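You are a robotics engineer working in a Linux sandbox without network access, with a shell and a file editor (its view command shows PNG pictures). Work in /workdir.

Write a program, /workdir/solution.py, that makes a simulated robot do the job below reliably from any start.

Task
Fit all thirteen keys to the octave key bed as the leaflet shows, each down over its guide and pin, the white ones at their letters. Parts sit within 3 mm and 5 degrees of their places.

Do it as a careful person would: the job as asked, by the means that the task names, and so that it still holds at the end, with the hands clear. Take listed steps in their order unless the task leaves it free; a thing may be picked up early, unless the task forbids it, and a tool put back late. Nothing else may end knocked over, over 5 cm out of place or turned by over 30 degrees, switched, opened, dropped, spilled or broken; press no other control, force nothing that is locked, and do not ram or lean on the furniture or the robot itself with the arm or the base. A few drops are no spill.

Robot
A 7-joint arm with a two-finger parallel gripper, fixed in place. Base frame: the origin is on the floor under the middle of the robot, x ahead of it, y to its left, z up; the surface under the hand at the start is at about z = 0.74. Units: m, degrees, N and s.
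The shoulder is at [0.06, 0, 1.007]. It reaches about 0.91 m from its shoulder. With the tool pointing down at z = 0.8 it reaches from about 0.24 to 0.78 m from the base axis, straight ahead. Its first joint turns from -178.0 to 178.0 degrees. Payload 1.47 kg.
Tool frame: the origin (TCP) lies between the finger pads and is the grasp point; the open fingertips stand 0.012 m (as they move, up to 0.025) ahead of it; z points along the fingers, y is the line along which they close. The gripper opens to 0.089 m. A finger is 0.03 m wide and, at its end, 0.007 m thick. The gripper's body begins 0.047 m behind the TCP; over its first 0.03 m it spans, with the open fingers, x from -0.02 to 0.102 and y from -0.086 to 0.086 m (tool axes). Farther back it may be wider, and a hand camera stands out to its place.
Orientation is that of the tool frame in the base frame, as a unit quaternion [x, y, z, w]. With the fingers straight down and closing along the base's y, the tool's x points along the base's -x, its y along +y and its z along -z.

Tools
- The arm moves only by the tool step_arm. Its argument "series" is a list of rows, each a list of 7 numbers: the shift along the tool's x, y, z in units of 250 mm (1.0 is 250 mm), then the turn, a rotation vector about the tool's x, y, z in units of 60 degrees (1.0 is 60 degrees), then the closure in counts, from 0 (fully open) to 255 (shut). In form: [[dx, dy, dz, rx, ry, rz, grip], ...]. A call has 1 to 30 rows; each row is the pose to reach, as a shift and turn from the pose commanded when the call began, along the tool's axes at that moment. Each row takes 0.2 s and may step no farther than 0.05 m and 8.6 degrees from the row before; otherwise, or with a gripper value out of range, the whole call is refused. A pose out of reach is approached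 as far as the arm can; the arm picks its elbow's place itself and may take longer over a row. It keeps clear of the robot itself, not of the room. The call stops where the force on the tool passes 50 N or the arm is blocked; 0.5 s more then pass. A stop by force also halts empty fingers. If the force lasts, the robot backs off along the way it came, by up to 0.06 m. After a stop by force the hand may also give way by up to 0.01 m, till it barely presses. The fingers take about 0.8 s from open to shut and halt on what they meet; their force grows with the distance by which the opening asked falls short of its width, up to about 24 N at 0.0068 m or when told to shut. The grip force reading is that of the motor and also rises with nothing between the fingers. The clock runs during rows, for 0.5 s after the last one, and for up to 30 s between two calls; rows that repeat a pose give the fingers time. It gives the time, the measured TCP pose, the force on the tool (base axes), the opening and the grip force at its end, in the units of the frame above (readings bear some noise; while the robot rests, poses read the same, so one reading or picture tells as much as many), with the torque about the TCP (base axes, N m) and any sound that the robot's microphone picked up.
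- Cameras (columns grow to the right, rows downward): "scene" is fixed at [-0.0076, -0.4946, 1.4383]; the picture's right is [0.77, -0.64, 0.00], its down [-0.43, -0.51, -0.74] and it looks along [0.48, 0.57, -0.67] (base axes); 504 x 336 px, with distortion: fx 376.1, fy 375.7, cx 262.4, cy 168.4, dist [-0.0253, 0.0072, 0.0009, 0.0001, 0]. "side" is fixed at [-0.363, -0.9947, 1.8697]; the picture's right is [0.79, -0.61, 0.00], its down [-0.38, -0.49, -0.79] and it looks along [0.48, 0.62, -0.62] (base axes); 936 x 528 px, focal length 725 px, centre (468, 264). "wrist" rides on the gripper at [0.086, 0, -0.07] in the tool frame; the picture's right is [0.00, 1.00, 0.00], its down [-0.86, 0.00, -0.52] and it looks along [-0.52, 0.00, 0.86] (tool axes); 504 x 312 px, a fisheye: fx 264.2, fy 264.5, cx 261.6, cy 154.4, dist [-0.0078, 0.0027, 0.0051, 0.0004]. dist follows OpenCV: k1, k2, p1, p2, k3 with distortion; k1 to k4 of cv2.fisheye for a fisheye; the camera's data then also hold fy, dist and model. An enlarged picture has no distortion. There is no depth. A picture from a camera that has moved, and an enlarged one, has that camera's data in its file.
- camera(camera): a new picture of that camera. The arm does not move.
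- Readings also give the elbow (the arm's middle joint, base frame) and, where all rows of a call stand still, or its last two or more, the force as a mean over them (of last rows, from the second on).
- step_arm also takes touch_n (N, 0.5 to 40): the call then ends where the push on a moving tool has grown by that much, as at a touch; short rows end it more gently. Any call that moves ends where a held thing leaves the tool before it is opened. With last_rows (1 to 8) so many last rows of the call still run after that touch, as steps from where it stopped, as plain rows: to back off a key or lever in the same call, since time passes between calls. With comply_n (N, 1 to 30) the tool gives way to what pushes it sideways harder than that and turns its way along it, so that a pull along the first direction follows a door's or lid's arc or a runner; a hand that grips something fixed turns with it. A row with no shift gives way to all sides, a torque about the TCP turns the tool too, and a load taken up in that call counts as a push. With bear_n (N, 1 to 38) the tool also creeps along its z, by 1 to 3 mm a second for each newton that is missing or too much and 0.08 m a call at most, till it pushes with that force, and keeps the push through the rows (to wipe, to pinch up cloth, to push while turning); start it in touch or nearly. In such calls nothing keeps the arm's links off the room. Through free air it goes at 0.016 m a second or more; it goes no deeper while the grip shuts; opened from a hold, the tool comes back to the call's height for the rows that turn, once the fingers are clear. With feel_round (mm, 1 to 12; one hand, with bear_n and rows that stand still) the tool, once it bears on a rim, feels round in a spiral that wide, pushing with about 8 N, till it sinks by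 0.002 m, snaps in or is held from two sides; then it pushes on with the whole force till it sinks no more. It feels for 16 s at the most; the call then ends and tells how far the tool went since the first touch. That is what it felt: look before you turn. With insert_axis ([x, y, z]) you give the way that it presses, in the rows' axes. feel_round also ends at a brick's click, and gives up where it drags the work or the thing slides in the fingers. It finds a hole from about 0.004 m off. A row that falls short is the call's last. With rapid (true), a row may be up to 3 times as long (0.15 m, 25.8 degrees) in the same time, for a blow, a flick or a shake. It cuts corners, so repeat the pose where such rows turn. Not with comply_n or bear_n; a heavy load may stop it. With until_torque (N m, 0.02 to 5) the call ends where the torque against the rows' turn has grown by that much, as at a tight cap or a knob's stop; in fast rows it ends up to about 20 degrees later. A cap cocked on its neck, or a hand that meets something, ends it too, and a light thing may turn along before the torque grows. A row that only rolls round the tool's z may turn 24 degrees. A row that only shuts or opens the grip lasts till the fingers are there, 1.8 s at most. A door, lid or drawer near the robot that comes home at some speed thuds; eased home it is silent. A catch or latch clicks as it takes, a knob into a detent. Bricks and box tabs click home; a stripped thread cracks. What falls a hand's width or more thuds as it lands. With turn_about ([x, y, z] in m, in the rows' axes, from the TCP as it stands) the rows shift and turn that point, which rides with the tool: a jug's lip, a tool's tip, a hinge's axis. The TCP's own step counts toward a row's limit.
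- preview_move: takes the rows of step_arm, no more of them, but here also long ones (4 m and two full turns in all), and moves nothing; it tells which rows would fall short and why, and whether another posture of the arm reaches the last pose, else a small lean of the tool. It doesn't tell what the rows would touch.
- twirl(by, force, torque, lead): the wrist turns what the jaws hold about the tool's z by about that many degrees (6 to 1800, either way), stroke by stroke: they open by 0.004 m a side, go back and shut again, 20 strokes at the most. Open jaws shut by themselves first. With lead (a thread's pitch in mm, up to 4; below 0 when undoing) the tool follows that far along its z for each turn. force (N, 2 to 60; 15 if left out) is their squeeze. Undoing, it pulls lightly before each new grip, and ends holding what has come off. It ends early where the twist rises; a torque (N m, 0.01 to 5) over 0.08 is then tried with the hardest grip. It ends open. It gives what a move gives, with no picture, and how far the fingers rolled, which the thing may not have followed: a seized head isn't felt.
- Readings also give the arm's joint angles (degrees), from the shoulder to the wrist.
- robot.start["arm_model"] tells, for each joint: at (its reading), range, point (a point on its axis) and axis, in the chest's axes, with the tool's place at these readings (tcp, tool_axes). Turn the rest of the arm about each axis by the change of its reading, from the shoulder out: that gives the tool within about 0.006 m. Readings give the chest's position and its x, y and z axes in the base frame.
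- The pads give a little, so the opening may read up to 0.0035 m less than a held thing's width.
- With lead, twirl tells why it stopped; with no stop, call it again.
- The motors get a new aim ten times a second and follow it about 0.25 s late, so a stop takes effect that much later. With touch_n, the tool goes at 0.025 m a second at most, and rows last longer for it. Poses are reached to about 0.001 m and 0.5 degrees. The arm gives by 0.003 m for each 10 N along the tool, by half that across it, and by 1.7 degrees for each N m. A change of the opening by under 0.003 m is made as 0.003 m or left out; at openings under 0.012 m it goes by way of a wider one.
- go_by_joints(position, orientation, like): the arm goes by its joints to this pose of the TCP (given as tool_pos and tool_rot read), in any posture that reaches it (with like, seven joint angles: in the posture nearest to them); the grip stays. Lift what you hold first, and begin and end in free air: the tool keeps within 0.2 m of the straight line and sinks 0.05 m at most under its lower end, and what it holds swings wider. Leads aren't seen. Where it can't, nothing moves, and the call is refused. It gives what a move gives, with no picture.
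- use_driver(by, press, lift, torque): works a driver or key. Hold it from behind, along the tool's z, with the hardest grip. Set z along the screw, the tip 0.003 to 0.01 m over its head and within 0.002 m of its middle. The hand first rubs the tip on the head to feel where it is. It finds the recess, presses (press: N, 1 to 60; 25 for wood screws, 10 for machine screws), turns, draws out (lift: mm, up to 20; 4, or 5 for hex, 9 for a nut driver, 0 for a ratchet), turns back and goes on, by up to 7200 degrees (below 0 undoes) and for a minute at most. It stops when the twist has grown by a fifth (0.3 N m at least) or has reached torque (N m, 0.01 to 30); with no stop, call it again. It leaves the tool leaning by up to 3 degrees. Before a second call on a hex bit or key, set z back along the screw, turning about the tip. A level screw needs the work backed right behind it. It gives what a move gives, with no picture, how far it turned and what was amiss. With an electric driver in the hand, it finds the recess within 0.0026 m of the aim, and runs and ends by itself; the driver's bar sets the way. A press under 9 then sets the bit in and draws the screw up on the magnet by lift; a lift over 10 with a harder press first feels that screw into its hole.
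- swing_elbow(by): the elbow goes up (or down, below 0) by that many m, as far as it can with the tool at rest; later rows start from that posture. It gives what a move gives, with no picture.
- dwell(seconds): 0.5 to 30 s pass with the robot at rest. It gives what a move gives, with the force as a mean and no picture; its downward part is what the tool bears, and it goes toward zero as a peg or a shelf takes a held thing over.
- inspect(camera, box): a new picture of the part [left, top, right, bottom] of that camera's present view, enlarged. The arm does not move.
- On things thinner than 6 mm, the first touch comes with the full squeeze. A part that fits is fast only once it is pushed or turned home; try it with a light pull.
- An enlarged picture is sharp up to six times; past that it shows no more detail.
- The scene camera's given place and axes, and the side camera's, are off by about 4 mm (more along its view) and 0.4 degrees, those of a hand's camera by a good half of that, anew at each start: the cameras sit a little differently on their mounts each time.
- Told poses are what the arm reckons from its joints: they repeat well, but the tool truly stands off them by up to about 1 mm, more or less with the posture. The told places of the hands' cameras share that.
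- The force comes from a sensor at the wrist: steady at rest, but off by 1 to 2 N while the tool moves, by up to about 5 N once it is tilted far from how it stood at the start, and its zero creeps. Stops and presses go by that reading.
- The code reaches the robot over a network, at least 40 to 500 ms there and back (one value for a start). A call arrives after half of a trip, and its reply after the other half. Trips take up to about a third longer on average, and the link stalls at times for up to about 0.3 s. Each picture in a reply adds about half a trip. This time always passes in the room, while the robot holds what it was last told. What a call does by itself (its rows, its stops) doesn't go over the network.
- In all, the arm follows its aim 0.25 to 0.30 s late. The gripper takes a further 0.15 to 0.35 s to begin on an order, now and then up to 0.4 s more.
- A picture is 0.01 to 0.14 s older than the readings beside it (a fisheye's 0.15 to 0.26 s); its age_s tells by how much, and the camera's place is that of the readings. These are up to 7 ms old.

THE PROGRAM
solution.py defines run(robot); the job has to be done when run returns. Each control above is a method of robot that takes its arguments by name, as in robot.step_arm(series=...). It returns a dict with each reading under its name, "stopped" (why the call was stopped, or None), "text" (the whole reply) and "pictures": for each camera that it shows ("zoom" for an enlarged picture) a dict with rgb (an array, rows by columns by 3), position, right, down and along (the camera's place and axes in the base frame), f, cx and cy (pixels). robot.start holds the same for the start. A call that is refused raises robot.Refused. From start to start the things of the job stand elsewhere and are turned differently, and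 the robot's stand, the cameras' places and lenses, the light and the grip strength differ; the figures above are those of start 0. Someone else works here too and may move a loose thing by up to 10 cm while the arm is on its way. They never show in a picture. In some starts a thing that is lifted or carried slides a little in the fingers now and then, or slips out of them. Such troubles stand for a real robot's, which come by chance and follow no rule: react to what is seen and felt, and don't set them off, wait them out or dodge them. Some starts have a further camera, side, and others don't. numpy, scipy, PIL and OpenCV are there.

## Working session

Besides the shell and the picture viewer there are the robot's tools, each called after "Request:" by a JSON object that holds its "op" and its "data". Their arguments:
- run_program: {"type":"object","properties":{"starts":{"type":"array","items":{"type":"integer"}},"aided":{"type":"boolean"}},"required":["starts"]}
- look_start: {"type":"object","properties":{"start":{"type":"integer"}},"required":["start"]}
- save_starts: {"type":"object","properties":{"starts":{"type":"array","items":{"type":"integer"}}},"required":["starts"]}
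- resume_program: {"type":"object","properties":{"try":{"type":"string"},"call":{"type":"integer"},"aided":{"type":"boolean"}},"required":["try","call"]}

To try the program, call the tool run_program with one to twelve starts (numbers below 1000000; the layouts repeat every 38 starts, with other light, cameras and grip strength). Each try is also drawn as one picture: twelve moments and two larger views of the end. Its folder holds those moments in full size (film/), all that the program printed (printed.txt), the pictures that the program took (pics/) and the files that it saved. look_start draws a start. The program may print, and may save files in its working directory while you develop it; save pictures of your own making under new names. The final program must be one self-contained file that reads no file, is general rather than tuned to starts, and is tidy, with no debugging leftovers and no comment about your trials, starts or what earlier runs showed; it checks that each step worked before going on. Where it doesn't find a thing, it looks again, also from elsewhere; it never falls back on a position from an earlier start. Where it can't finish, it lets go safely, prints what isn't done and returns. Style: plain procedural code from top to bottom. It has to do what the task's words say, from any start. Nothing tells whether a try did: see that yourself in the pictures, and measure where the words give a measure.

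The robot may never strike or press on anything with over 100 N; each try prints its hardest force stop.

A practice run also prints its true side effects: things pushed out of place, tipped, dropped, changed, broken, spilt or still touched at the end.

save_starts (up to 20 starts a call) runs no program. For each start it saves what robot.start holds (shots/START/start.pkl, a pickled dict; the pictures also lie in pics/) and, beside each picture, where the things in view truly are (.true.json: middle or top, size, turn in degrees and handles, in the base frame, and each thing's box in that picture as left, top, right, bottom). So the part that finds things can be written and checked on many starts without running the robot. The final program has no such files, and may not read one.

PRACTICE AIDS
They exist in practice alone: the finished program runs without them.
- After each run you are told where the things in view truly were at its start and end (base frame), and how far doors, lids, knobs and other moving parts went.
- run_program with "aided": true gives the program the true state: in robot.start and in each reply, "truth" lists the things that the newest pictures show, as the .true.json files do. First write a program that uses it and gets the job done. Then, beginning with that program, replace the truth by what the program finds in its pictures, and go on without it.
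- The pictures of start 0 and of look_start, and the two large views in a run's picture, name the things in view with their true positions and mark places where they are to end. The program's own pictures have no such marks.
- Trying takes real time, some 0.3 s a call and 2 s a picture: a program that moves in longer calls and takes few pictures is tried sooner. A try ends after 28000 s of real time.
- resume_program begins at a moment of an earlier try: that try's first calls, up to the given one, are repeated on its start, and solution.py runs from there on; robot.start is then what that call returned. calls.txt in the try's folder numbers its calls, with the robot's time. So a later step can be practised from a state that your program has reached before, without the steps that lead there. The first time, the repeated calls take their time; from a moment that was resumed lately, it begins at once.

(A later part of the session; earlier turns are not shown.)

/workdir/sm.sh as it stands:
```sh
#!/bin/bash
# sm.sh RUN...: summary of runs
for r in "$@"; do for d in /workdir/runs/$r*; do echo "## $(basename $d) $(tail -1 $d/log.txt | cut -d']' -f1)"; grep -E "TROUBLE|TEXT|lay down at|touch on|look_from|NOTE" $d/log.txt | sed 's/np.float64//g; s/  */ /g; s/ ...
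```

Request:
{"op": "run_program", "data": {"starts": [10,11,13,14,15,17,18,19,20,21,23,24]}}

```text
start 10: the program ran to its end; ended at 767 s after 422 calls; force stops 0; side effects: none; picture: runs/023_start10/film.png
truly, at the start (base frame, m): octave key bed middle [0.465, 0.028, 0.762], turned -87.0 degrees; low c note key middle [0.322, -0.13, 0.75], turned -82.0 degrees; d note key middle [0.344, 0.195, 0.75], turned -77.0 degrees; e note key middle [0.492, -0.137, 0.75], turned -92.0 degrees; f note key middle [0.332, -0.277, 0.75], turned -30.0 degrees; g note key middle [0.556, 0.208, 0.75], turned -86.0 degrees; a note key middle [0.517, -0.23, 0.75], turned -83.0 degrees; b note key middle [0.316, 0.318, 0.75], turned 65.0 degrees; high c note key middle [0.555, 0.319, 0.75], turned -112.0 degrees; sharp key middle [0.565, 0.249, 0.755], turned -89.0 degrees; sharp key middle [0.361, 0.246, 0.755], turned -93.0 degrees; sharp key middle [0.5, -0.178, 0.755], turned -94.0 degrees; sharp key middle [0.66, -0.201, 0.755], turned -111.0 degrees; sharp key middle [0.352, -0.18, 0.755], turned -86.0 degrees; key module leaflet middle [0.765, 0.076, 0.873], turned -96.0 degrees
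truly, at the end (base frame, m): octave key bed middle [0.465, 0.028, 0.762], turned -87.0 degrees; low c note key middle [0.448, 0.11, 0.77], turned -87.0 degrees; d note key middle [0.449, 0.086, 0.77], turned -87.0 degrees; e note key middle [0.45, 0.062, 0.77], turned -87.0 degrees; f note key middle [0.451, 0.038, 0.77], turned -87.0 degrees; g note key middle [0.452, 0.015, 0.77], turned -87.0 degrees; a note key middle [0.453, -0.008, 0.77], turned -87.0 degrees; b note key middle [0.455, -0.032, 0.77], turned -87.0 degrees; high c note key middle [0.456, -0.056, 0.77], turned -87.0 degrees; sharp key middle [0.478, 0.005, 0.775], turned -87.0 degrees; sharp key middle [0.479, -0.022, 0.775], turned -86.0 degrees; sharp key middle [0.473, 0.101, 0.775], turned -87.0 degrees; sharp key middle [0.475, 0.073, 0.775], turned -87.0 degrees; sharp key middle [0.477, 0.032, 0.775], turned -87.0 degrees; key module leaflet middle [0.765, 0.076, 0.873], turned -96.0 degrees
truly, parts that move: notebook cover turns from 0 (shut) to 178 (open) degrees: -0 at the start, -0 to -0 on the way, -0 at the end

start 11: the program ran to its end; ended at 687 s after 440 calls; force stops 0; side effects: none; picture: runs/023_start11/film.png
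truly, at the start (base frame, m): octave key bed middle [0.42, -0.07, 0.762], turned -86.0 degrees; low c note key middle [0.295, -0.232, 0.75], turned -77.0 degrees; d note key middle [0.314, 0.099, 0.75], turned -98.0 degrees; e note key middle [0.553, -0.244, 0.75], turned -88.0 degrees; f note key middle [0.301, -0.371, 0.75], turned 89.0 degrees; g note key middle [0.559, 0.105, 0.75], turned -93.0 degrees; a note key middle [0.522, -0.33, 0.75], turned -87.0 degrees; b note key middle [0.305, 0.205, 0.75], turned -140.0 degrees; high c note key middle [0.591, 0.251, 0.75], turned -155.0 degrees; sharp key middle [0.531, 0.145, 0.755], turned -92.0 degrees; sharp key middle [0.412, 0.229, 0.755], turned -38.0 degrees; sharp key middle [0.489, -0.288, 0.755], turned -88.0 degrees; sharp key middle [0.535, -0.419, 0.755], turned -5.0 degrees; sharp key middle [0.336, -0.315, 0.755], turned -69.0 degrees; key module leaflet middle [0.767, -0.043, 0.873], turned -88.0 degrees
truly, at the end (base frame, m): octave key bed middle [0.42, -0.07, 0.762], turned -86.0 degrees; low c note key middle [0.4, 0.012, 0.77], turned -86.0 degrees; d note key middle [0.402, -0.012, 0.77], turned -86.0 degrees; e note key middle [0.403, -0.035, 0.77], turned -86.0 degrees; f note key middle [0.405, -0.059, 0.77], turned -86.0 degrees; g note key middle [0.407, -0.082, 0.77], turned -86.0 degrees; a note key middle [0.408, -0.106, 0.77], turned -86.0 degrees; b note key middle [0.41, -0.13, 0.77], turned -86.0 degrees; high c note key middle [0.412, -0.153, 0.77], turned -86.0 degrees; sharp key middle [0.434, -0.12, 0.775], turned -86.0 degrees; sharp key middle [0.428, -0.024, 0.775], turned -86.0 degrees; sharp key middle [0.431, -0.065, 0.775], turned -86.0 degrees; sharp key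 middle [0.426, 0.004, 0.775], turned -86.0 degrees; sharp key middle [0.432, -0.093, 0.775], turned -86.0 degrees; key module leaflet middle [0.767, -0.043, 0.873], turned -88.0 degrees
truly, parts that move: notebook cover turns from 0 (shut) to 178 (open) degrees: -0 at the start, -0 to -0 on the way, -0 at the end

start 13: the program ran to its end; ended at 653 s after 437 calls; force stops 0; side effects: none; picture: runs/023_start13/film.png
truly, at the start (base frame, m): octave key bed middle [0.517, -0.032, 0.762], turned -92.0 degrees; low c note key middle [0.389, -0.184, 0.75], turned -87.0 degrees; d note key middle [0.374, 0.124, 0.75], turned -84.0 degrees; e note key middle [0.563, -0.182, 0.75], turned -91.0 degrees; f note key middle [0.4, -0.308, 0.75], turned -89.0 degrees; g note key middle [0.567, 0.134, 0.75], turned -90.0 degrees; a note key middle [0.567, -0.289, 0.75], turned -68.0 degrees; b note key middle [0.383, 0.317, 0.75], turned -96.0 degrees; high c note key middle [0.601, 0.257, 0.75], turned -87.0 degrees; sharp key middle [0.482, 0.183, 0.755], turned -90.0 degrees; sharp key middle [0.38, 0.221, 0.755], turned 160.0 degrees; sharp key middle [0.569, -0.227, 0.755], turned 92.0 degrees; sharp key middle [0.719, -0.289, 0.755], turned 77.0 degrees; sharp key middle [0.381, -0.245, 0.755], turned 57.0 degrees; key module leaflet middle [0.83, -0.032, 0.873], turned -94.0 degrees
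truly, at the end (base frame, m): octave key bed middle [0.517, -0.032, 0.762], turned -92.0 degrees; low c note key middle [0.506, 0.051, 0.77], turned -92.0 degrees; d note key middle [0.505, 0.028, 0.77], turned -92.0 degrees; e note key middle [0.504, 0.004, 0.77], turned -92.0 degrees; f note key middle [0.503, -0.02, 0.77], turned -92.0 degrees; g note key middle [0.503, -0.043, 0.77], turned -92.0 degrees; a note key middle [0.502, -0.067, 0.77], turned -92.0 degrees; b note key middle [0.501, -0.09, 0.77], turned -92.0 degrees; high c note key middle [0.5, -0.114, 0.77], turned -92.0 degrees; sharp key middle [0.528, -0.029, 0.775], turned -92.0 degrees; sharp key middle [0.527, -0.056, 0.775], turned -92.0 degrees; sharp key middle [0.529, 0.013, 0.775], turned -92.0 degrees; sharp key middle [0.527, -0.083, 0.775], turned -92.0 degrees; sharp key middle [0.531, 0.041, 0.775], turned -92.0 degrees; key module leaflet middle [0.83, -0.032, 0.873], turned -94.0 degrees
truly, parts that move: notebook cover turns from 0 (shut) to 178 (open) degrees: -0 at the start, -0 to -0 on the way, -0 at the end

start 14: the program ran to its end; ended at 705 s after 403 calls; force stops 0; side effects: none; picture: runs/023_start14/film.png
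truly, at the start (base frame, m): octave key bed middle [0.307, 0.518, 0.762], turned -43.0 degrees; low c note key middle [0.362, 0.334, 0.75], turned -38.0 degrees; d note key middle [0.112, 0.538, 0.75], turned -39.0 degrees; e note key middle [0.492, 0.471, 0.75], turned -35.0 degrees; f note key middle [0.435, 0.193, 0.75], turned -68.0 degrees; g note key middle [0.268, 0.686, 0.75], turned -40.0 degrees; a note key middle [0.552, 0.315, 0.75], turned -28.0 degrees; b note key middle [-0.013, 0.584, 0.75], turned -138.0 degrees; high c note key middle [0.109, 0.693, 0.75], turned 44.0 degrees; sharp key middle [0.261, 0.786, 0.755], turned -69.0 degrees; sharp key middle [0.072, 0.614, 0.755], turned -41.0 degrees; sharp key middle [0.549, 0.424, 0.755], turned -66.0 degrees; sharp key middle [0.607, 0.279, 0.755], turned -39.0 degrees; sharp key middle [0.421, 0.286, 0.755], turned -51.0 degrees
truly, at the end (base frame, m): octave key bed middle [0.307, 0.518, 0.762], turned -43.0 degrees; low c note key middle [0.238, 0.565, 0.77], turned -43.0 degrees; d note key middle [0.255, 0.549, 0.77], turned -43.0 degrees; e note key middle [0.272, 0.533, 0.77], turned -43.0 degrees; f note key middle [0.289, 0.516, 0.77], turned -43.0 degrees; g note key middle [0.306, 0.5, 0.77], turned -43.0 degrees; a note key middle [0.323, 0.484, 0.77], turned -43.0 degrees; b note key middle [0.34, 0.468, 0.77], turned -43.0 degrees; high c note key middle [0.358, 0.451, 0.77], turned -44.0 degrees; sharp key middle [0.351, 0.491, 0.775], turned -43.0 degrees; sharp key middle [0.332, 0.51, 0.775], turned -44.0 degrees; sharp key middle [0.262, 0.577, 0.775], turned -43.0 degrees; sharp key middle [0.282, 0.557, 0.775], turned -43.0 degrees; sharp key middle [0.312, 0.529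, 0.775], turned -43.0 degrees; key module leaflet middle [0.57, 0.676, 0.873], turned -48.0 degrees
truly, parts that move: notebook cover turns from 0 (shut) to 178 (open) degrees: -0 at the start, -0 to -0 on the way, -0 at the end

start 15: the program ran to its end; ended at 636 s after 402 calls; force stops 0; side effects: none; picture: runs/023_start15/film.png
truly, at the start (base frame, m): octave key bed middle [0.536, 0.127, 0.762], turned -84.0 degrees; low c note key middle [0.352, 0.134, 0.75], turned 7.0 degrees; d note key middle [0.369, 0.295, 0.75], turned -105.0 degrees; e note key middle [0.582, -0.046, 0.75], turned -84.0 degrees; f note key middle [0.413, -0.213, 0.75], turned -94.0 degrees; g note key middle [0.575, 0.31, 0.75], turned -91.0 degrees; a note key middle [0.6, -0.128, 0.75], turned -93.0 degrees; b note key middle [0.458, 0.456, 0.75], turned -114.0 degrees; high c note key middle [0.737, 0.369, 0.75], turned -59.0 degrees; sharp key middle [0.501, 0.374, 0.755], turned -82.0 degrees; sharp key middle [0.372, 0.37, 0.755], turned -100.0 degrees; sharp key middle [0.596, -0.09, 0.755], turned -91.0 degrees; sharp key middle [0.592, -0.208, 0.755], turned 33.0 degrees; sharp key middle [0.383, -0.086, 0.755], turned -114.0 degrees; notebook cover middle [0.597, -0.493, 0.767], turned to -0.0 degrees (shut 0.0, open 178.0); blue notebook middle [0.597, -0.492, 0.758], turned -92.0 degrees
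truly, at the end (base frame, m): octave key bed middle [0.536, 0.127, 0.762], turned -84.0 degrees; low c note key middle [0.514, 0.208, 0.77], turned -84.0 degrees; d note key middle [0.516, 0.184, 0.77], turned -84.0 degrees; e note key middle [0.519, 0.161, 0.77], turned -84.0 degrees; f note key middle [0.521, 0.137, 0.77], turned -84.0 degrees; g note key middle [0.524, 0.114, 0.77], turned -84.0 degrees; a note key middle [0.526, 0.09, 0.77], turned -84.0 degrees; b note key middle [0.529, 0.067, 0.77], turned -84.0 degrees; high c note key middle [0.531, 0.044, 0.77], turned -84.0 degrees; sharp key middle [0.552, 0.078, 0.775], turned -84.0 degrees; sharp key middle [0.547, 0.132, 0.775], turned -84.0 degrees; sharp key middle [0.55, 0.104, 0.775], turned -84.0 degrees; sharp key middle [0.54, 0.201, 0.775], turned -84.0 degrees; sharp key middle [0.543, 0.173, 0.775], turned -85.0 degrees; key module leaflet middle [0.81, 0.058, 0.873], turned -84.0 degrees
truly, parts that move: notebook cover turns from 0 (shut) to 178 (open) degrees: -0 at the start, -0 to -0 on the way, -0 at the end

start 17: the program ran to its end; ended at 839 s after 452 calls; force stops 0; side effects: none; picture: runs/023_start17/film.png
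truly, at the start (base frame, m): octave key bed middle [0.375, 0.469, 0.762], turned 134.0 degrees; low c note key middle [0.324, 0.231, 0.75], turned -45.0 degrees; d note key middle [0.151, 0.403, 0.75], turned -44.0 degrees; e note key middle [0.522, 0.391, 0.75], turned -41.0 degrees; f note key middle [0.498, 0.152, 0.75], turned -47.0 degrees; g note key middle [0.287, 0.604, 0.75], turned -60.0 degrees; a note key middle [0.567, 0.292, 0.75], turned -52.0 degrees; b note key middle [0.084, 0.58, 0.75], turned -47.0 degrees; high c note key middle [0.221, 0.78, 0.75], turned -14.0 degrees; sharp key middle [0.216, 0.641, 0.755], turned -47.0 degrees; sharp key middle [0.114, 0.484, 0.755], turned -18.0 degrees; sharp key middle [0.505, 0.294, 0.755], turned -48.0 degrees; sharp key middle [0.613, 0.212, 0.755], turned -40.0 degrees; sharp key middle [0.334, 0.188, 0.755], turned 130.0 degrees
truly, at the end (base frame, m): octave key bed middle [0.375, 0.469, 0.762], turned 134.0 degrees; low c note key middle [0.443, 0.42, 0.77], turned 134.0 degrees; d note key middle [0.426, 0.436, 0.77], turned 135.0 degrees; e note key middle [0.41, 0.453, 0.77], turned 134.0 degrees; f note key middle [0.394, 0.47, 0.77], turned 134.0 degrees; g note key middle [0.377, 0.487, 0.77], turned 135.0 degrees; a note key middle [0.36, 0.504, 0.77], turned 134.0 degrees; b note key middle [0.344, 0.521, 0.77], turned 135.0 degrees; high c note key middle [0.327, 0.537, 0.77], turned 134.0 degrees; sharp key middle [0.37, 0.458, 0.775], turned 134.0 degrees; sharp key middle [0.351, 0.478, 0.775], turned 134.0 degrees; sharp key middle [0.332, 0.497, 0.775], turned 134.0 degrees; sharp key middle [0.419, 0.409, 0.775], turned 134.0 degrees; sharp key middle [0.399, 0.429, 0.775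], turned 134.0 degrees; key module leaflet middle [0.63, 0.589, 0.873], turned -49.0 degrees
truly, parts that move: notebook cover turns from 0 (shut) to 178 (open) degrees: -0 at the start, -0 to -0 on the way, -0 at the end

start 18: the program ran to its end; ended at 651 s after 410 calls; force stops 0; side effects: none; picture: runs/023_start18/film.png
truly, at the start (base frame, m): octave key bed middle [0.547, -0.008, 0.762], turned 7.0 degrees; low c note key middle [0.331, -0.025, 0.75], turned -152.0 degrees; d note key middle [0.348, 0.157, 0.75], turned -87.0 degrees; e note key middle [0.532, -0.161, 0.75], turned -93.0 degrees; f note key middle [0.34, -0.3, 0.75], turned 111.0 degrees; g note key middle [0.602, 0.167, 0.75], turned -88.0 degrees; a note key middle [0.553, -0.304, 0.75], turned -80.0 degrees; b note key middle [0.452, 0.335, 0.75], turned -76.0 degrees; high c note key middle [0.667, 0.274, 0.75], turned 82.0 degrees; sharp key middle [0.568, 0.212, 0.755], turned -82.0 degrees; sharp key middle [0.407, 0.226, 0.755], turned 47.0 degrees; sharp key middle [0.51, -0.218, 0.755], turned 72.0 degrees; sharp key middle [0.524, -0.371, 0.755], turned -112.0 degrees; sharp key middle [0.372, -0.182, 0.755], turned -108.0 degrees; key module leaflet middle [0.82, -0.009, 0.873], turned -98.0 degrees
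truly, at the end (base frame, m): octave key bed middle [0.547, -0.008, 0.762], turned 7.0 degrees; low c note key middle [0.467, -0.032, 0.77], turned 7.0 degrees; d note key middle [0.49, -0.029, 0.77], turned 7.0 degrees; e note key middle [0.514, -0.026, 0.77], turned 7.0 degrees; f note key middle [0.536, -0.023, 0.77], turned 7.0 degrees; g note key middle [0.561, -0.02, 0.77], turned 7.0 degrees; a note key middle [0.584, -0.017, 0.77], turned 7.0 degrees; b note key middle [0.607, -0.015, 0.77], turned 7.0 degrees; high c note key middle [0.631, -0.012, 0.77], turned 7.0 degrees; sharp key middle [0.596, 0.009, 0.775], turned 7.0 degrees; sharp key middle [0.543, 0.003, 0.775], turned 7.0 degrees; sharp key middle [0.473, -0.005, 0.775], turned 7.0 degrees; sharp key middle [0.501, -0.002, 0.775], turned 7.0 degrees; sharp key middle [0.569, 0.006, 0.775], turned 7.0 degrees; key module leaflet middle [0.82, -0.009, 0.873], turned -98.0 degrees
truly, parts that move: notebook cover turns from 0 (shut) to 178 (open) degrees: -0 at the start, -0 to -0 on the way, -0 at the end

start 19: the program ran to its end; ended at 650 s after 422 calls; force stops 0; side effects: none; picture: runs/023_start19/film.png
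truly, at the start (base frame, m): octave key bed middle [0.49, 0.078, 0.762], turned -95.0 degrees; low c note key middle [0.415, -0.078, 0.75], turned -99.0 degrees; d note key middle [0.354, 0.252, 0.75], turned -82.0 degrees; e note key middle [0.661, -0.07, 0.75], turned 1.0 degrees; f note key middle [0.384, -0.188, 0.75], turned 81.0 degrees; g note key middle [0.549, 0.235, 0.75], turned -91.0 degrees; a note key middle [0.604, -0.178, 0.75], turned -88.0 degrees; b note key middle [0.341, 0.41, 0.75], turned -46.0 degrees; high c note key middle [0.502, 0.415, 0.75], turned 135.0 degrees; sharp key middle [0.569, 0.279, 0.755], turned 82.0 degrees; sharp key middle [0.366, 0.304, 0.755], turned -82.0 degrees; sharp key middle [0.577, -0.118, 0.755], turned -91.0 degrees; sharp key middle [0.703, -0.258, 0.755], turned 81.0 degrees; sharp key middle [0.456, -0.139, 0.755], turned -85.0 degrees
truly, at the end (base frame, m): octave key bed middle [0.49, 0.078, 0.762], turned -95.0 degrees; low c note key middle [0.483, 0.162, 0.77], turned -95.0 degrees; d note key middle [0.481, 0.138, 0.77], turned -95.0 degrees; e note key middle [0.48, 0.115, 0.77], turned -95.0 degrees; f note key middle [0.477, 0.091, 0.77], turned -95.0 degrees; g note key middle [0.476, 0.068, 0.77], turned -95.0 degrees; a note key middle [0.473, 0.044, 0.77], turned -95.0 degrees; b note key middle [0.472, 0.021, 0.77], turned -95.0 degrees; high c note key middle [0.47, -0.003, 0.77], turned -95.0 degrees; sharp key middle [0.505, 0.122, 0.775], turned -94.0 degrees; sharp key middle [0.5, 0.055, 0.775], turned -95.0 degrees; sharp key middle [0.508, 0.15, 0.775], turned -94.0 degrees; sharp key middle [0.498, 0.027, 0.775], turned -95.0 degrees; sharp key middle [0.502, 0.081, 0.775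], turned -95.0 degrees; key module leaflet middle [0.824, 0.004, 0.873], turned -98.0 degrees
truly, parts that move: notebook cover turns from 0 (shut) to 178 (open) degrees: -0 at the start, -0 to -0 on the way, -0 at the end

start 20: the program ran to its end; ended at 613 s after 431 calls; force stops 0; side effects: none; picture: runs/023_start20/film.png
truly, at the start (base frame, m): octave key bed middle [0.472, -0.056, 0.762], turned -85.0 degrees; low c note key middle [0.306, -0.086, 0.75], turned 174.0 degrees; d note key middle [0.321, 0.099, 0.75], turned -84.0 degrees; e note key middle [0.529, -0.222, 0.75], turned -104.0 degrees; f note key middle [0.349, -0.387, 0.75], turned -40.0 degrees; g note key middle [0.508, 0.115, 0.75], turned -94.0 degrees; a note key middle [0.594, -0.356, 0.75], turned -89.0 degrees; b note key middle [0.3, 0.258, 0.75], turned -21.0 degrees; high c note key middle [0.424, 0.242, 0.75], turned 134.0 degrees; sharp key middle [0.58, 0.178, 0.755], turned -91.0 degrees; sharp key middle [0.359, 0.151, 0.755], turned -86.0 degrees; sharp key middle [0.553, -0.297, 0.755], turned -72.0 degrees; sharp key middle [0.597, -0.401, 0.755], turned -100.0 degrees; sharp key middle [0.431, -0.298, 0.755], turned -93.0 degrees
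truly, at the end (base frame, m): octave key bed middle [0.472, -0.056, 0.762], turned -85.0 degrees; low c note key middle [0.45, 0.025, 0.77], turned -84.0 degrees; d note key middle [0.452, 0.001, 0.77], turned -85.0 degrees; e note key middle [0.455, -0.022, 0.77], turned -85.0 degrees; f note key middle [0.457, -0.046, 0.77], turned -85.0 degrees; g note key middle [0.459, -0.069, 0.77], turned -84.0 degrees; a note key middle [0.461, -0.093, 0.77], turned -84.0 degrees; b note key middle [0.463, -0.116, 0.77], turned -84.0 degrees; high c note key middle [0.466, -0.139, 0.77], turned -85.0 degrees; sharp key middle [0.476, 0.017, 0.775], turned -84.0 degrees; sharp key middle [0.482, -0.052, 0.775], turned -84.0 degrees; sharp key middle [0.478, -0.011, 0.775], turned -85.0 degrees; sharp key middle [0.487, -0.105, 0.775], turned -84.0 degrees; sharp key middle [0.485, -0.079, 0.775], turned -85.0 degrees; key module leaflet middle [0.741, -0.073, 0.873], turned -84.0 degrees
truly, parts that move: notebook cover turns from 0 (shut) to 178 (open) degrees: -0 at the start, -0 to -0 on the way, -0 at the end

start 21: the program ran to its end; ended at 797 s after 463 calls; force stops 0; side effects: none; picture: runs/023_start21/film.png
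truly, at the start (base frame, m): octave key bed middle [0.404, 0.096, 0.762], turned 178.0 degrees; low c note key middle [0.348, -0.088, 0.75], turned -97.0 degrees; d note key middle [0.343, 0.246, 0.75], turned -93.0 degrees; e note key middle [0.519, -0.072, 0.75], turned -85.0 degrees; f note key middle [0.343, -0.235, 0.75], turned 69.0 degrees; g note key middle [0.516, 0.249, 0.75], turned -92.0 degrees; a note key middle [0.519, -0.203, 0.75], turned -108.0 degrees; b note key middle [0.339, 0.406, 0.75], turned 170.0 degrees; high c note key middle [0.526, 0.412, 0.75], turned 51.0 degrees; sharp key middle [0.527, 0.308, 0.755], turned -99.0 degrees; sharp key middle [0.372, 0.289, 0.755], turned -83.0 degrees; sharp key middle [0.594, -0.133, 0.755], turned 94.0 degrees; sharp key middle [0.548, -0.284, 0.755], turned 100.0 degrees; sharp key middle [0.367, -0.13, 0.755], turned -90.0 degrees; notebook cover middle [0.547, -0.543, 0.767], turned to -0.0 degrees (shut 0.0, open 178.0); blue notebook middle [0.547, -0.542, 0.758], turned -92.0 degrees
truly, at the end (base frame, m): octave key bed middle [0.404, 0.096, 0.762], turned 178.0 degrees; low c note key middle [0.487, 0.108, 0.77], turned 178.0 degrees; d note key middle [0.464, 0.108, 0.77], turned 178.0 degrees; e note key middle [0.44, 0.109, 0.77], turned 179.0 degrees; f note key middle [0.416, 0.11, 0.77], turned 178.0 degrees; g note key middle [0.393, 0.11, 0.77], turned 178.0 degrees; a note key middle [0.369, 0.111, 0.77], turned 178.0 degrees; b note key middle [0.346, 0.112, 0.77], turned 178.0 degrees; high c note key middle [0.322, 0.113, 0.77], turned 178.0 degrees; sharp key middle [0.353, 0.087, 0.775], turned 178.0 degrees; sharp key middle [0.449, 0.084, 0.775], turned 178.0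 degrees; sharp key middle [0.407, 0.085, 0.775], turned 178.0 degrees; sharp key middle [0.477, 0.083, 0.775], turned 178.0 degrees; sharp key middle [0.381, 0.086, 0.775], turned 178.0 degrees; key module leaflet middle [0.73, 0.139, 0.873], turned -96.0 degrees
truly, parts that move: notebook cover turns from 0 (shut) to 178 (open) degrees: -0 at the start, -0 to -0 on the way, -0 at the end

start 23: the program ran to its end; ended at 946 s after 586 calls; force stops 0; side effects: none; picture: runs/023_start23/film.png
truly, at the start (base frame, m): octave key bed middle [0.386, 0.453, 0.762], turned -42.0 degrees; low c note key middle [0.399, 0.222, 0.75], turned -35.0 degrees; d note key middle [0.142, 0.425, 0.75], turned -47.0 degrees; e note key middle [0.533, 0.365, 0.75], turned 135.0 degrees; f note key middle [0.516, 0.132, 0.75], turned -35.0 degrees; g note key middle [0.29, 0.58, 0.75], turned -44.0 degrees; a note key middle [0.622, 0.286, 0.75], turned -38.0 degrees; b note key middle [0.083, 0.618, 0.75], turned -47.0 degrees; high c note key middle [0.213, 0.652, 0.75], turned -44.0 degrees; sharp key middle [0.252, 0.63, 0.755], turned 125.0 degrees; sharp key middle [0.096, 0.541, 0.755], turned -32.0 degrees; sharp key middle [0.561, 0.294, 0.755], turned -51.0 degrees; sharp key middle [0.671, 0.217, 0.755], turned 85.0 degrees; sharp key middle [0.398, 0.147, 0.755], turned -40.0 degrees
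truly, at the end (base frame, m): octave key bed middle [0.386, 0.453, 0.762], turned -42.0 degrees; low c note key middle [0.315, 0.498, 0.77], turned -42.0 degrees; d note key middle [0.333, 0.482, 0.77], turned -41.0 degrees; e note key middle [0.35, 0.466, 0.77], turned -42.0 degrees; f note key middle [0.368, 0.451, 0.77], turned -42.0 degrees; g note key middle [0.386, 0.435, 0.77], turned -42.0 degrees; a note key middle [0.403, 0.42, 0.77], turned -42.0 degrees; b note key middle [0.421, 0.404, 0.77], turned -42.0 degrees; high c note key middle [0.439, 0.388, 0.77], turned -41.0 degrees; sharp key middle [0.339, 0.51, 0.775], turned -42.0 degrees; sharp key middle [0.432, 0.428, 0.775], turned -42.0 degrees; sharp key middle [0.36, 0.491, 0.775], turned -41.0 degrees; sharp key middle [0.391, 0.463, 0.775], turned -42.0 degrees; sharp key middle [0.411, 0.446, 0.775], turned -42.0 degrees; key module leaflet middle [0.519, 0.69, 0.873], turned -39.0 degrees
truly, parts that move: notebook cover turns from 0 (shut) to 178 (open) degrees: -0 at the start, -0 to -0 on the way, -0 at the end

start 24: the program ran to its end; ended at 675 s after 402 calls; force stops 0; side effects: none; picture: runs/023_start24/film.png
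truly, at the start (base frame, m): octave key bed middle [0.339, 0.458, 0.762], turned 44.0 degrees; low c note key middle [0.344, 0.239, 0.75], turned -55.0 degrees; d note key middle [0.167, 0.366, 0.75], turned 38.0 degrees; e note key middle [0.52, 0.399, 0.75], turned -51.0 degrees; f note key middle [0.432, 0.126, 0.75], turned -52.0 degrees; g note key middle [0.201, 0.549, 0.75], turned -63.0 degrees; a note key middle [0.666, 0.438, 0.75], turned -48.0 degrees; b note key middle [0.016, 0.583, 0.75], turned 167.0 degrees; high c note key middle [0.167, 0.71, 0.75], turned -50.0 degrees; sharp key middle [0.191, 0.642, 0.755], turned -25.0 degrees; sharp key middle [0.052, 0.496, 0.755], turned -27.0 degrees; sharp key middle [0.519, 0.272, 0.755], turned 135.0 degrees; sharp key middle [0.683, 0.336, 0.755], turned -20.0 degrees; sharp key middle [0.441, 0.232, 0.755], turned -45.0 degrees
truly, at the end (base frame, m): octave key bed middle [0.339, 0.458, 0.762], turned 44.0 degrees; low c note key middle [0.289, 0.39, 0.77], turned 44.0 degrees; d note key middle [0.306, 0.407, 0.77], turned 44.0 degrees; e note key middle [0.324, 0.423, 0.77], turned 44.0 degrees; f note key middle [0.34, 0.44, 0.77], turned 44.0 degrees; g note key middle [0.357, 0.457, 0.77], turned 44.0 degrees; a note key middle [0.374, 0.472, 0.77], turned 44.0 degrees; b note key middle [0.391, 0.489, 0.77], turned 44.0 degrees; high c note key middle [0.408, 0.506, 0.77], turned 44.0 degrees; sharp key middle [0.299, 0.435, 0.775], turned 44.0 degrees; sharp key middle [0.329, 0.464, 0.775], turned 44.0 degrees; sharp key middle [0.348, 0.483, 0.775], turned 44.0 degrees; sharp key middle [0.279, 0.415, 0.775], turned 44.0 degrees; sharp key middle [0.368, 0.502, 0.775], turned 44.0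 degrees; key module leaflet middle [0.53, 0.705, 0.873], turned -51.0 degrees
truly, parts that move: notebook cover turns from 0 (shut) to 178 (open) degrees: -0 at the start, -0 to -0 on the way, -0 at the end
```

```bash
cd /workdir && N=40 W=120 ./sm.sh 023_; cat runs/023_*/printed.txt | head; cp solution.py tmp/sol_023.py
```

```text
## 023_start10 [766.2|422
[561.1|306] TROUBLE the fingers did not close on the key
## 023_start11 [686.4|440
[374.7|238] touch on the way down [0.39 -0.33 -10.22 0.23 -0.01 0.05]
[376.2|239] TROUBLE the fingers met something on the way to the key
[472.9|302] TROUBLE the key slipped out of the fingers
[486.2|312] NOTE look round G 4 0.89 [555.82 106.29 738.99 -1.23 -1.39 -92.64]
[630.0|402] lay down at 0 [461.45 110. 738.19 0. 0. -74.68]
## 023_start13 [653.3|437
[255.6|157] lay down at 0 [477.72 -251.68 739.87 0. 0. -76.07]
[543.9|360] lay down at 0 [497.72 148.32 739.87 0. 0. -71.28]
[602.5|401] TROUBLE the fingers did not close on the key
## 023_start14 [704.2|403
[278.9|152] lay down at 0 [247.57 358.73 739.33 0. 0. 62.4 ]
## 023_start15 [635.1|402
[539.6|340] lay down at 0 [516.78 306.71 739.91 0. 0. -56.12]
## 023_start17 [837.9|452
[461.3|248] touch on the way down [-0.14 0.11 -8.49 0.06 0.06 0.07]
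[463.0|249] TROUBLE the fingers met something on the way to the key
[736.1|396] lay down at 0 [274.22 608.34 739.45 0. 0. -64.4 ]
## 023_start18 [650.6|410
## 023_start19 [649.8|422
[245.7|151] lay down at 0 [551.42 -102.37 739.66 0. 0. -56.77]
[594.1|385] lay down at 0 [491.42 257.63 739.66 -0. -0. -104.16]
## 023_start20 [612.6|431
[73.6|40] NOTE refused go_by_joints was refused: it found no way there; nothing moved
[553.8|390] lay down at 0 [452.56 124.36 739.96 0. 0. -72.42]
## 023_start21 [796.1|463
[60.1|32] NOTE refused go_by_joints was refused: it found no way there; nothing moved
[182.8|102] TROUBLE the key slipped out of the fingers
[202.8|113] NOTE look round sharp 4 0.86 [615.85 -133.8 738.03 -0.3 0.49 89.84]
[454.0|261] TROUBLE the key slipped out of the fingers
[468.3|271] NOTE look round E 4 0.95 [500.68 -71.89 738.33 0.06 0.2 -84.8 ]
[665.5|389] lay down at 0 [384.33 275.76 738.47 -0. -0. -94.63]
## 023_start23 [946.2|586
[215.4|133] TROUBLE the key sits badly in the fingers
[215.4|133] lay down at 0 [287.53 312.82 739.31 0. 0. 53.97]
[274.9|172] TROUBLE the key slipped out of the fingers
[286.0|181] NOTE look round sharp 4 0.82 [53.08 470.03 744.16 0.78 89.58 -0.1 ]
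[304.4|190] NOTE look round sharp 4 0.88 [52.99 470.29 744.95 0.44 90.95 -0.32]
[320.3|197] lay down at 4 [267.53 352.82 745.06 91.05 52.08 -91.05]
[343.9|210] lay down at 1 [287.53 312.82 789.71 9.62 -122.61 -122.61]
[383.0|225] lay down at 0 [287.53 312.82 739.31 0. 0. 53.97]
[447.7|265] TROUBLE the key slipped out of the fingers
[467.6|277] NOTE look round low C 4 0.94 [381.42 192.94 739.31 -0.06 0.08 -35.14]
[614.6|369] TROUBLE the key slipped out of the fingers
[628.7|379] NOTE look round F 4 0.92 [507.18 114.31 739.3 -0.12 -0.16 -33.04]
[652.0|388] TROUBLE the fingers did not close on the key
[668.7|399] TROUBLE the key slipped out of the fingers
[680.4|408] NOTE look round F 4 0.93 [597.72 147.74 739.97 -0.12 -0.67 -31.81]
[772.5|468] TEXT {'heard': 'thud'}
[772.5|468] TROUBLE the key slipped out of the fingers
[783.7|477] NOTE look round A 4 0.93 [577.26 333.39 739.79 -0.27 -0.72 -42.31]
[849.5|517] lay down at 0 [227.53 532.82 739.31 0. 0. -62.45]
## 023_start24 [674.9|402
[568.0|339] lay down at 0 [199.1 559.77 740.36 0. 0. -58.96]
```

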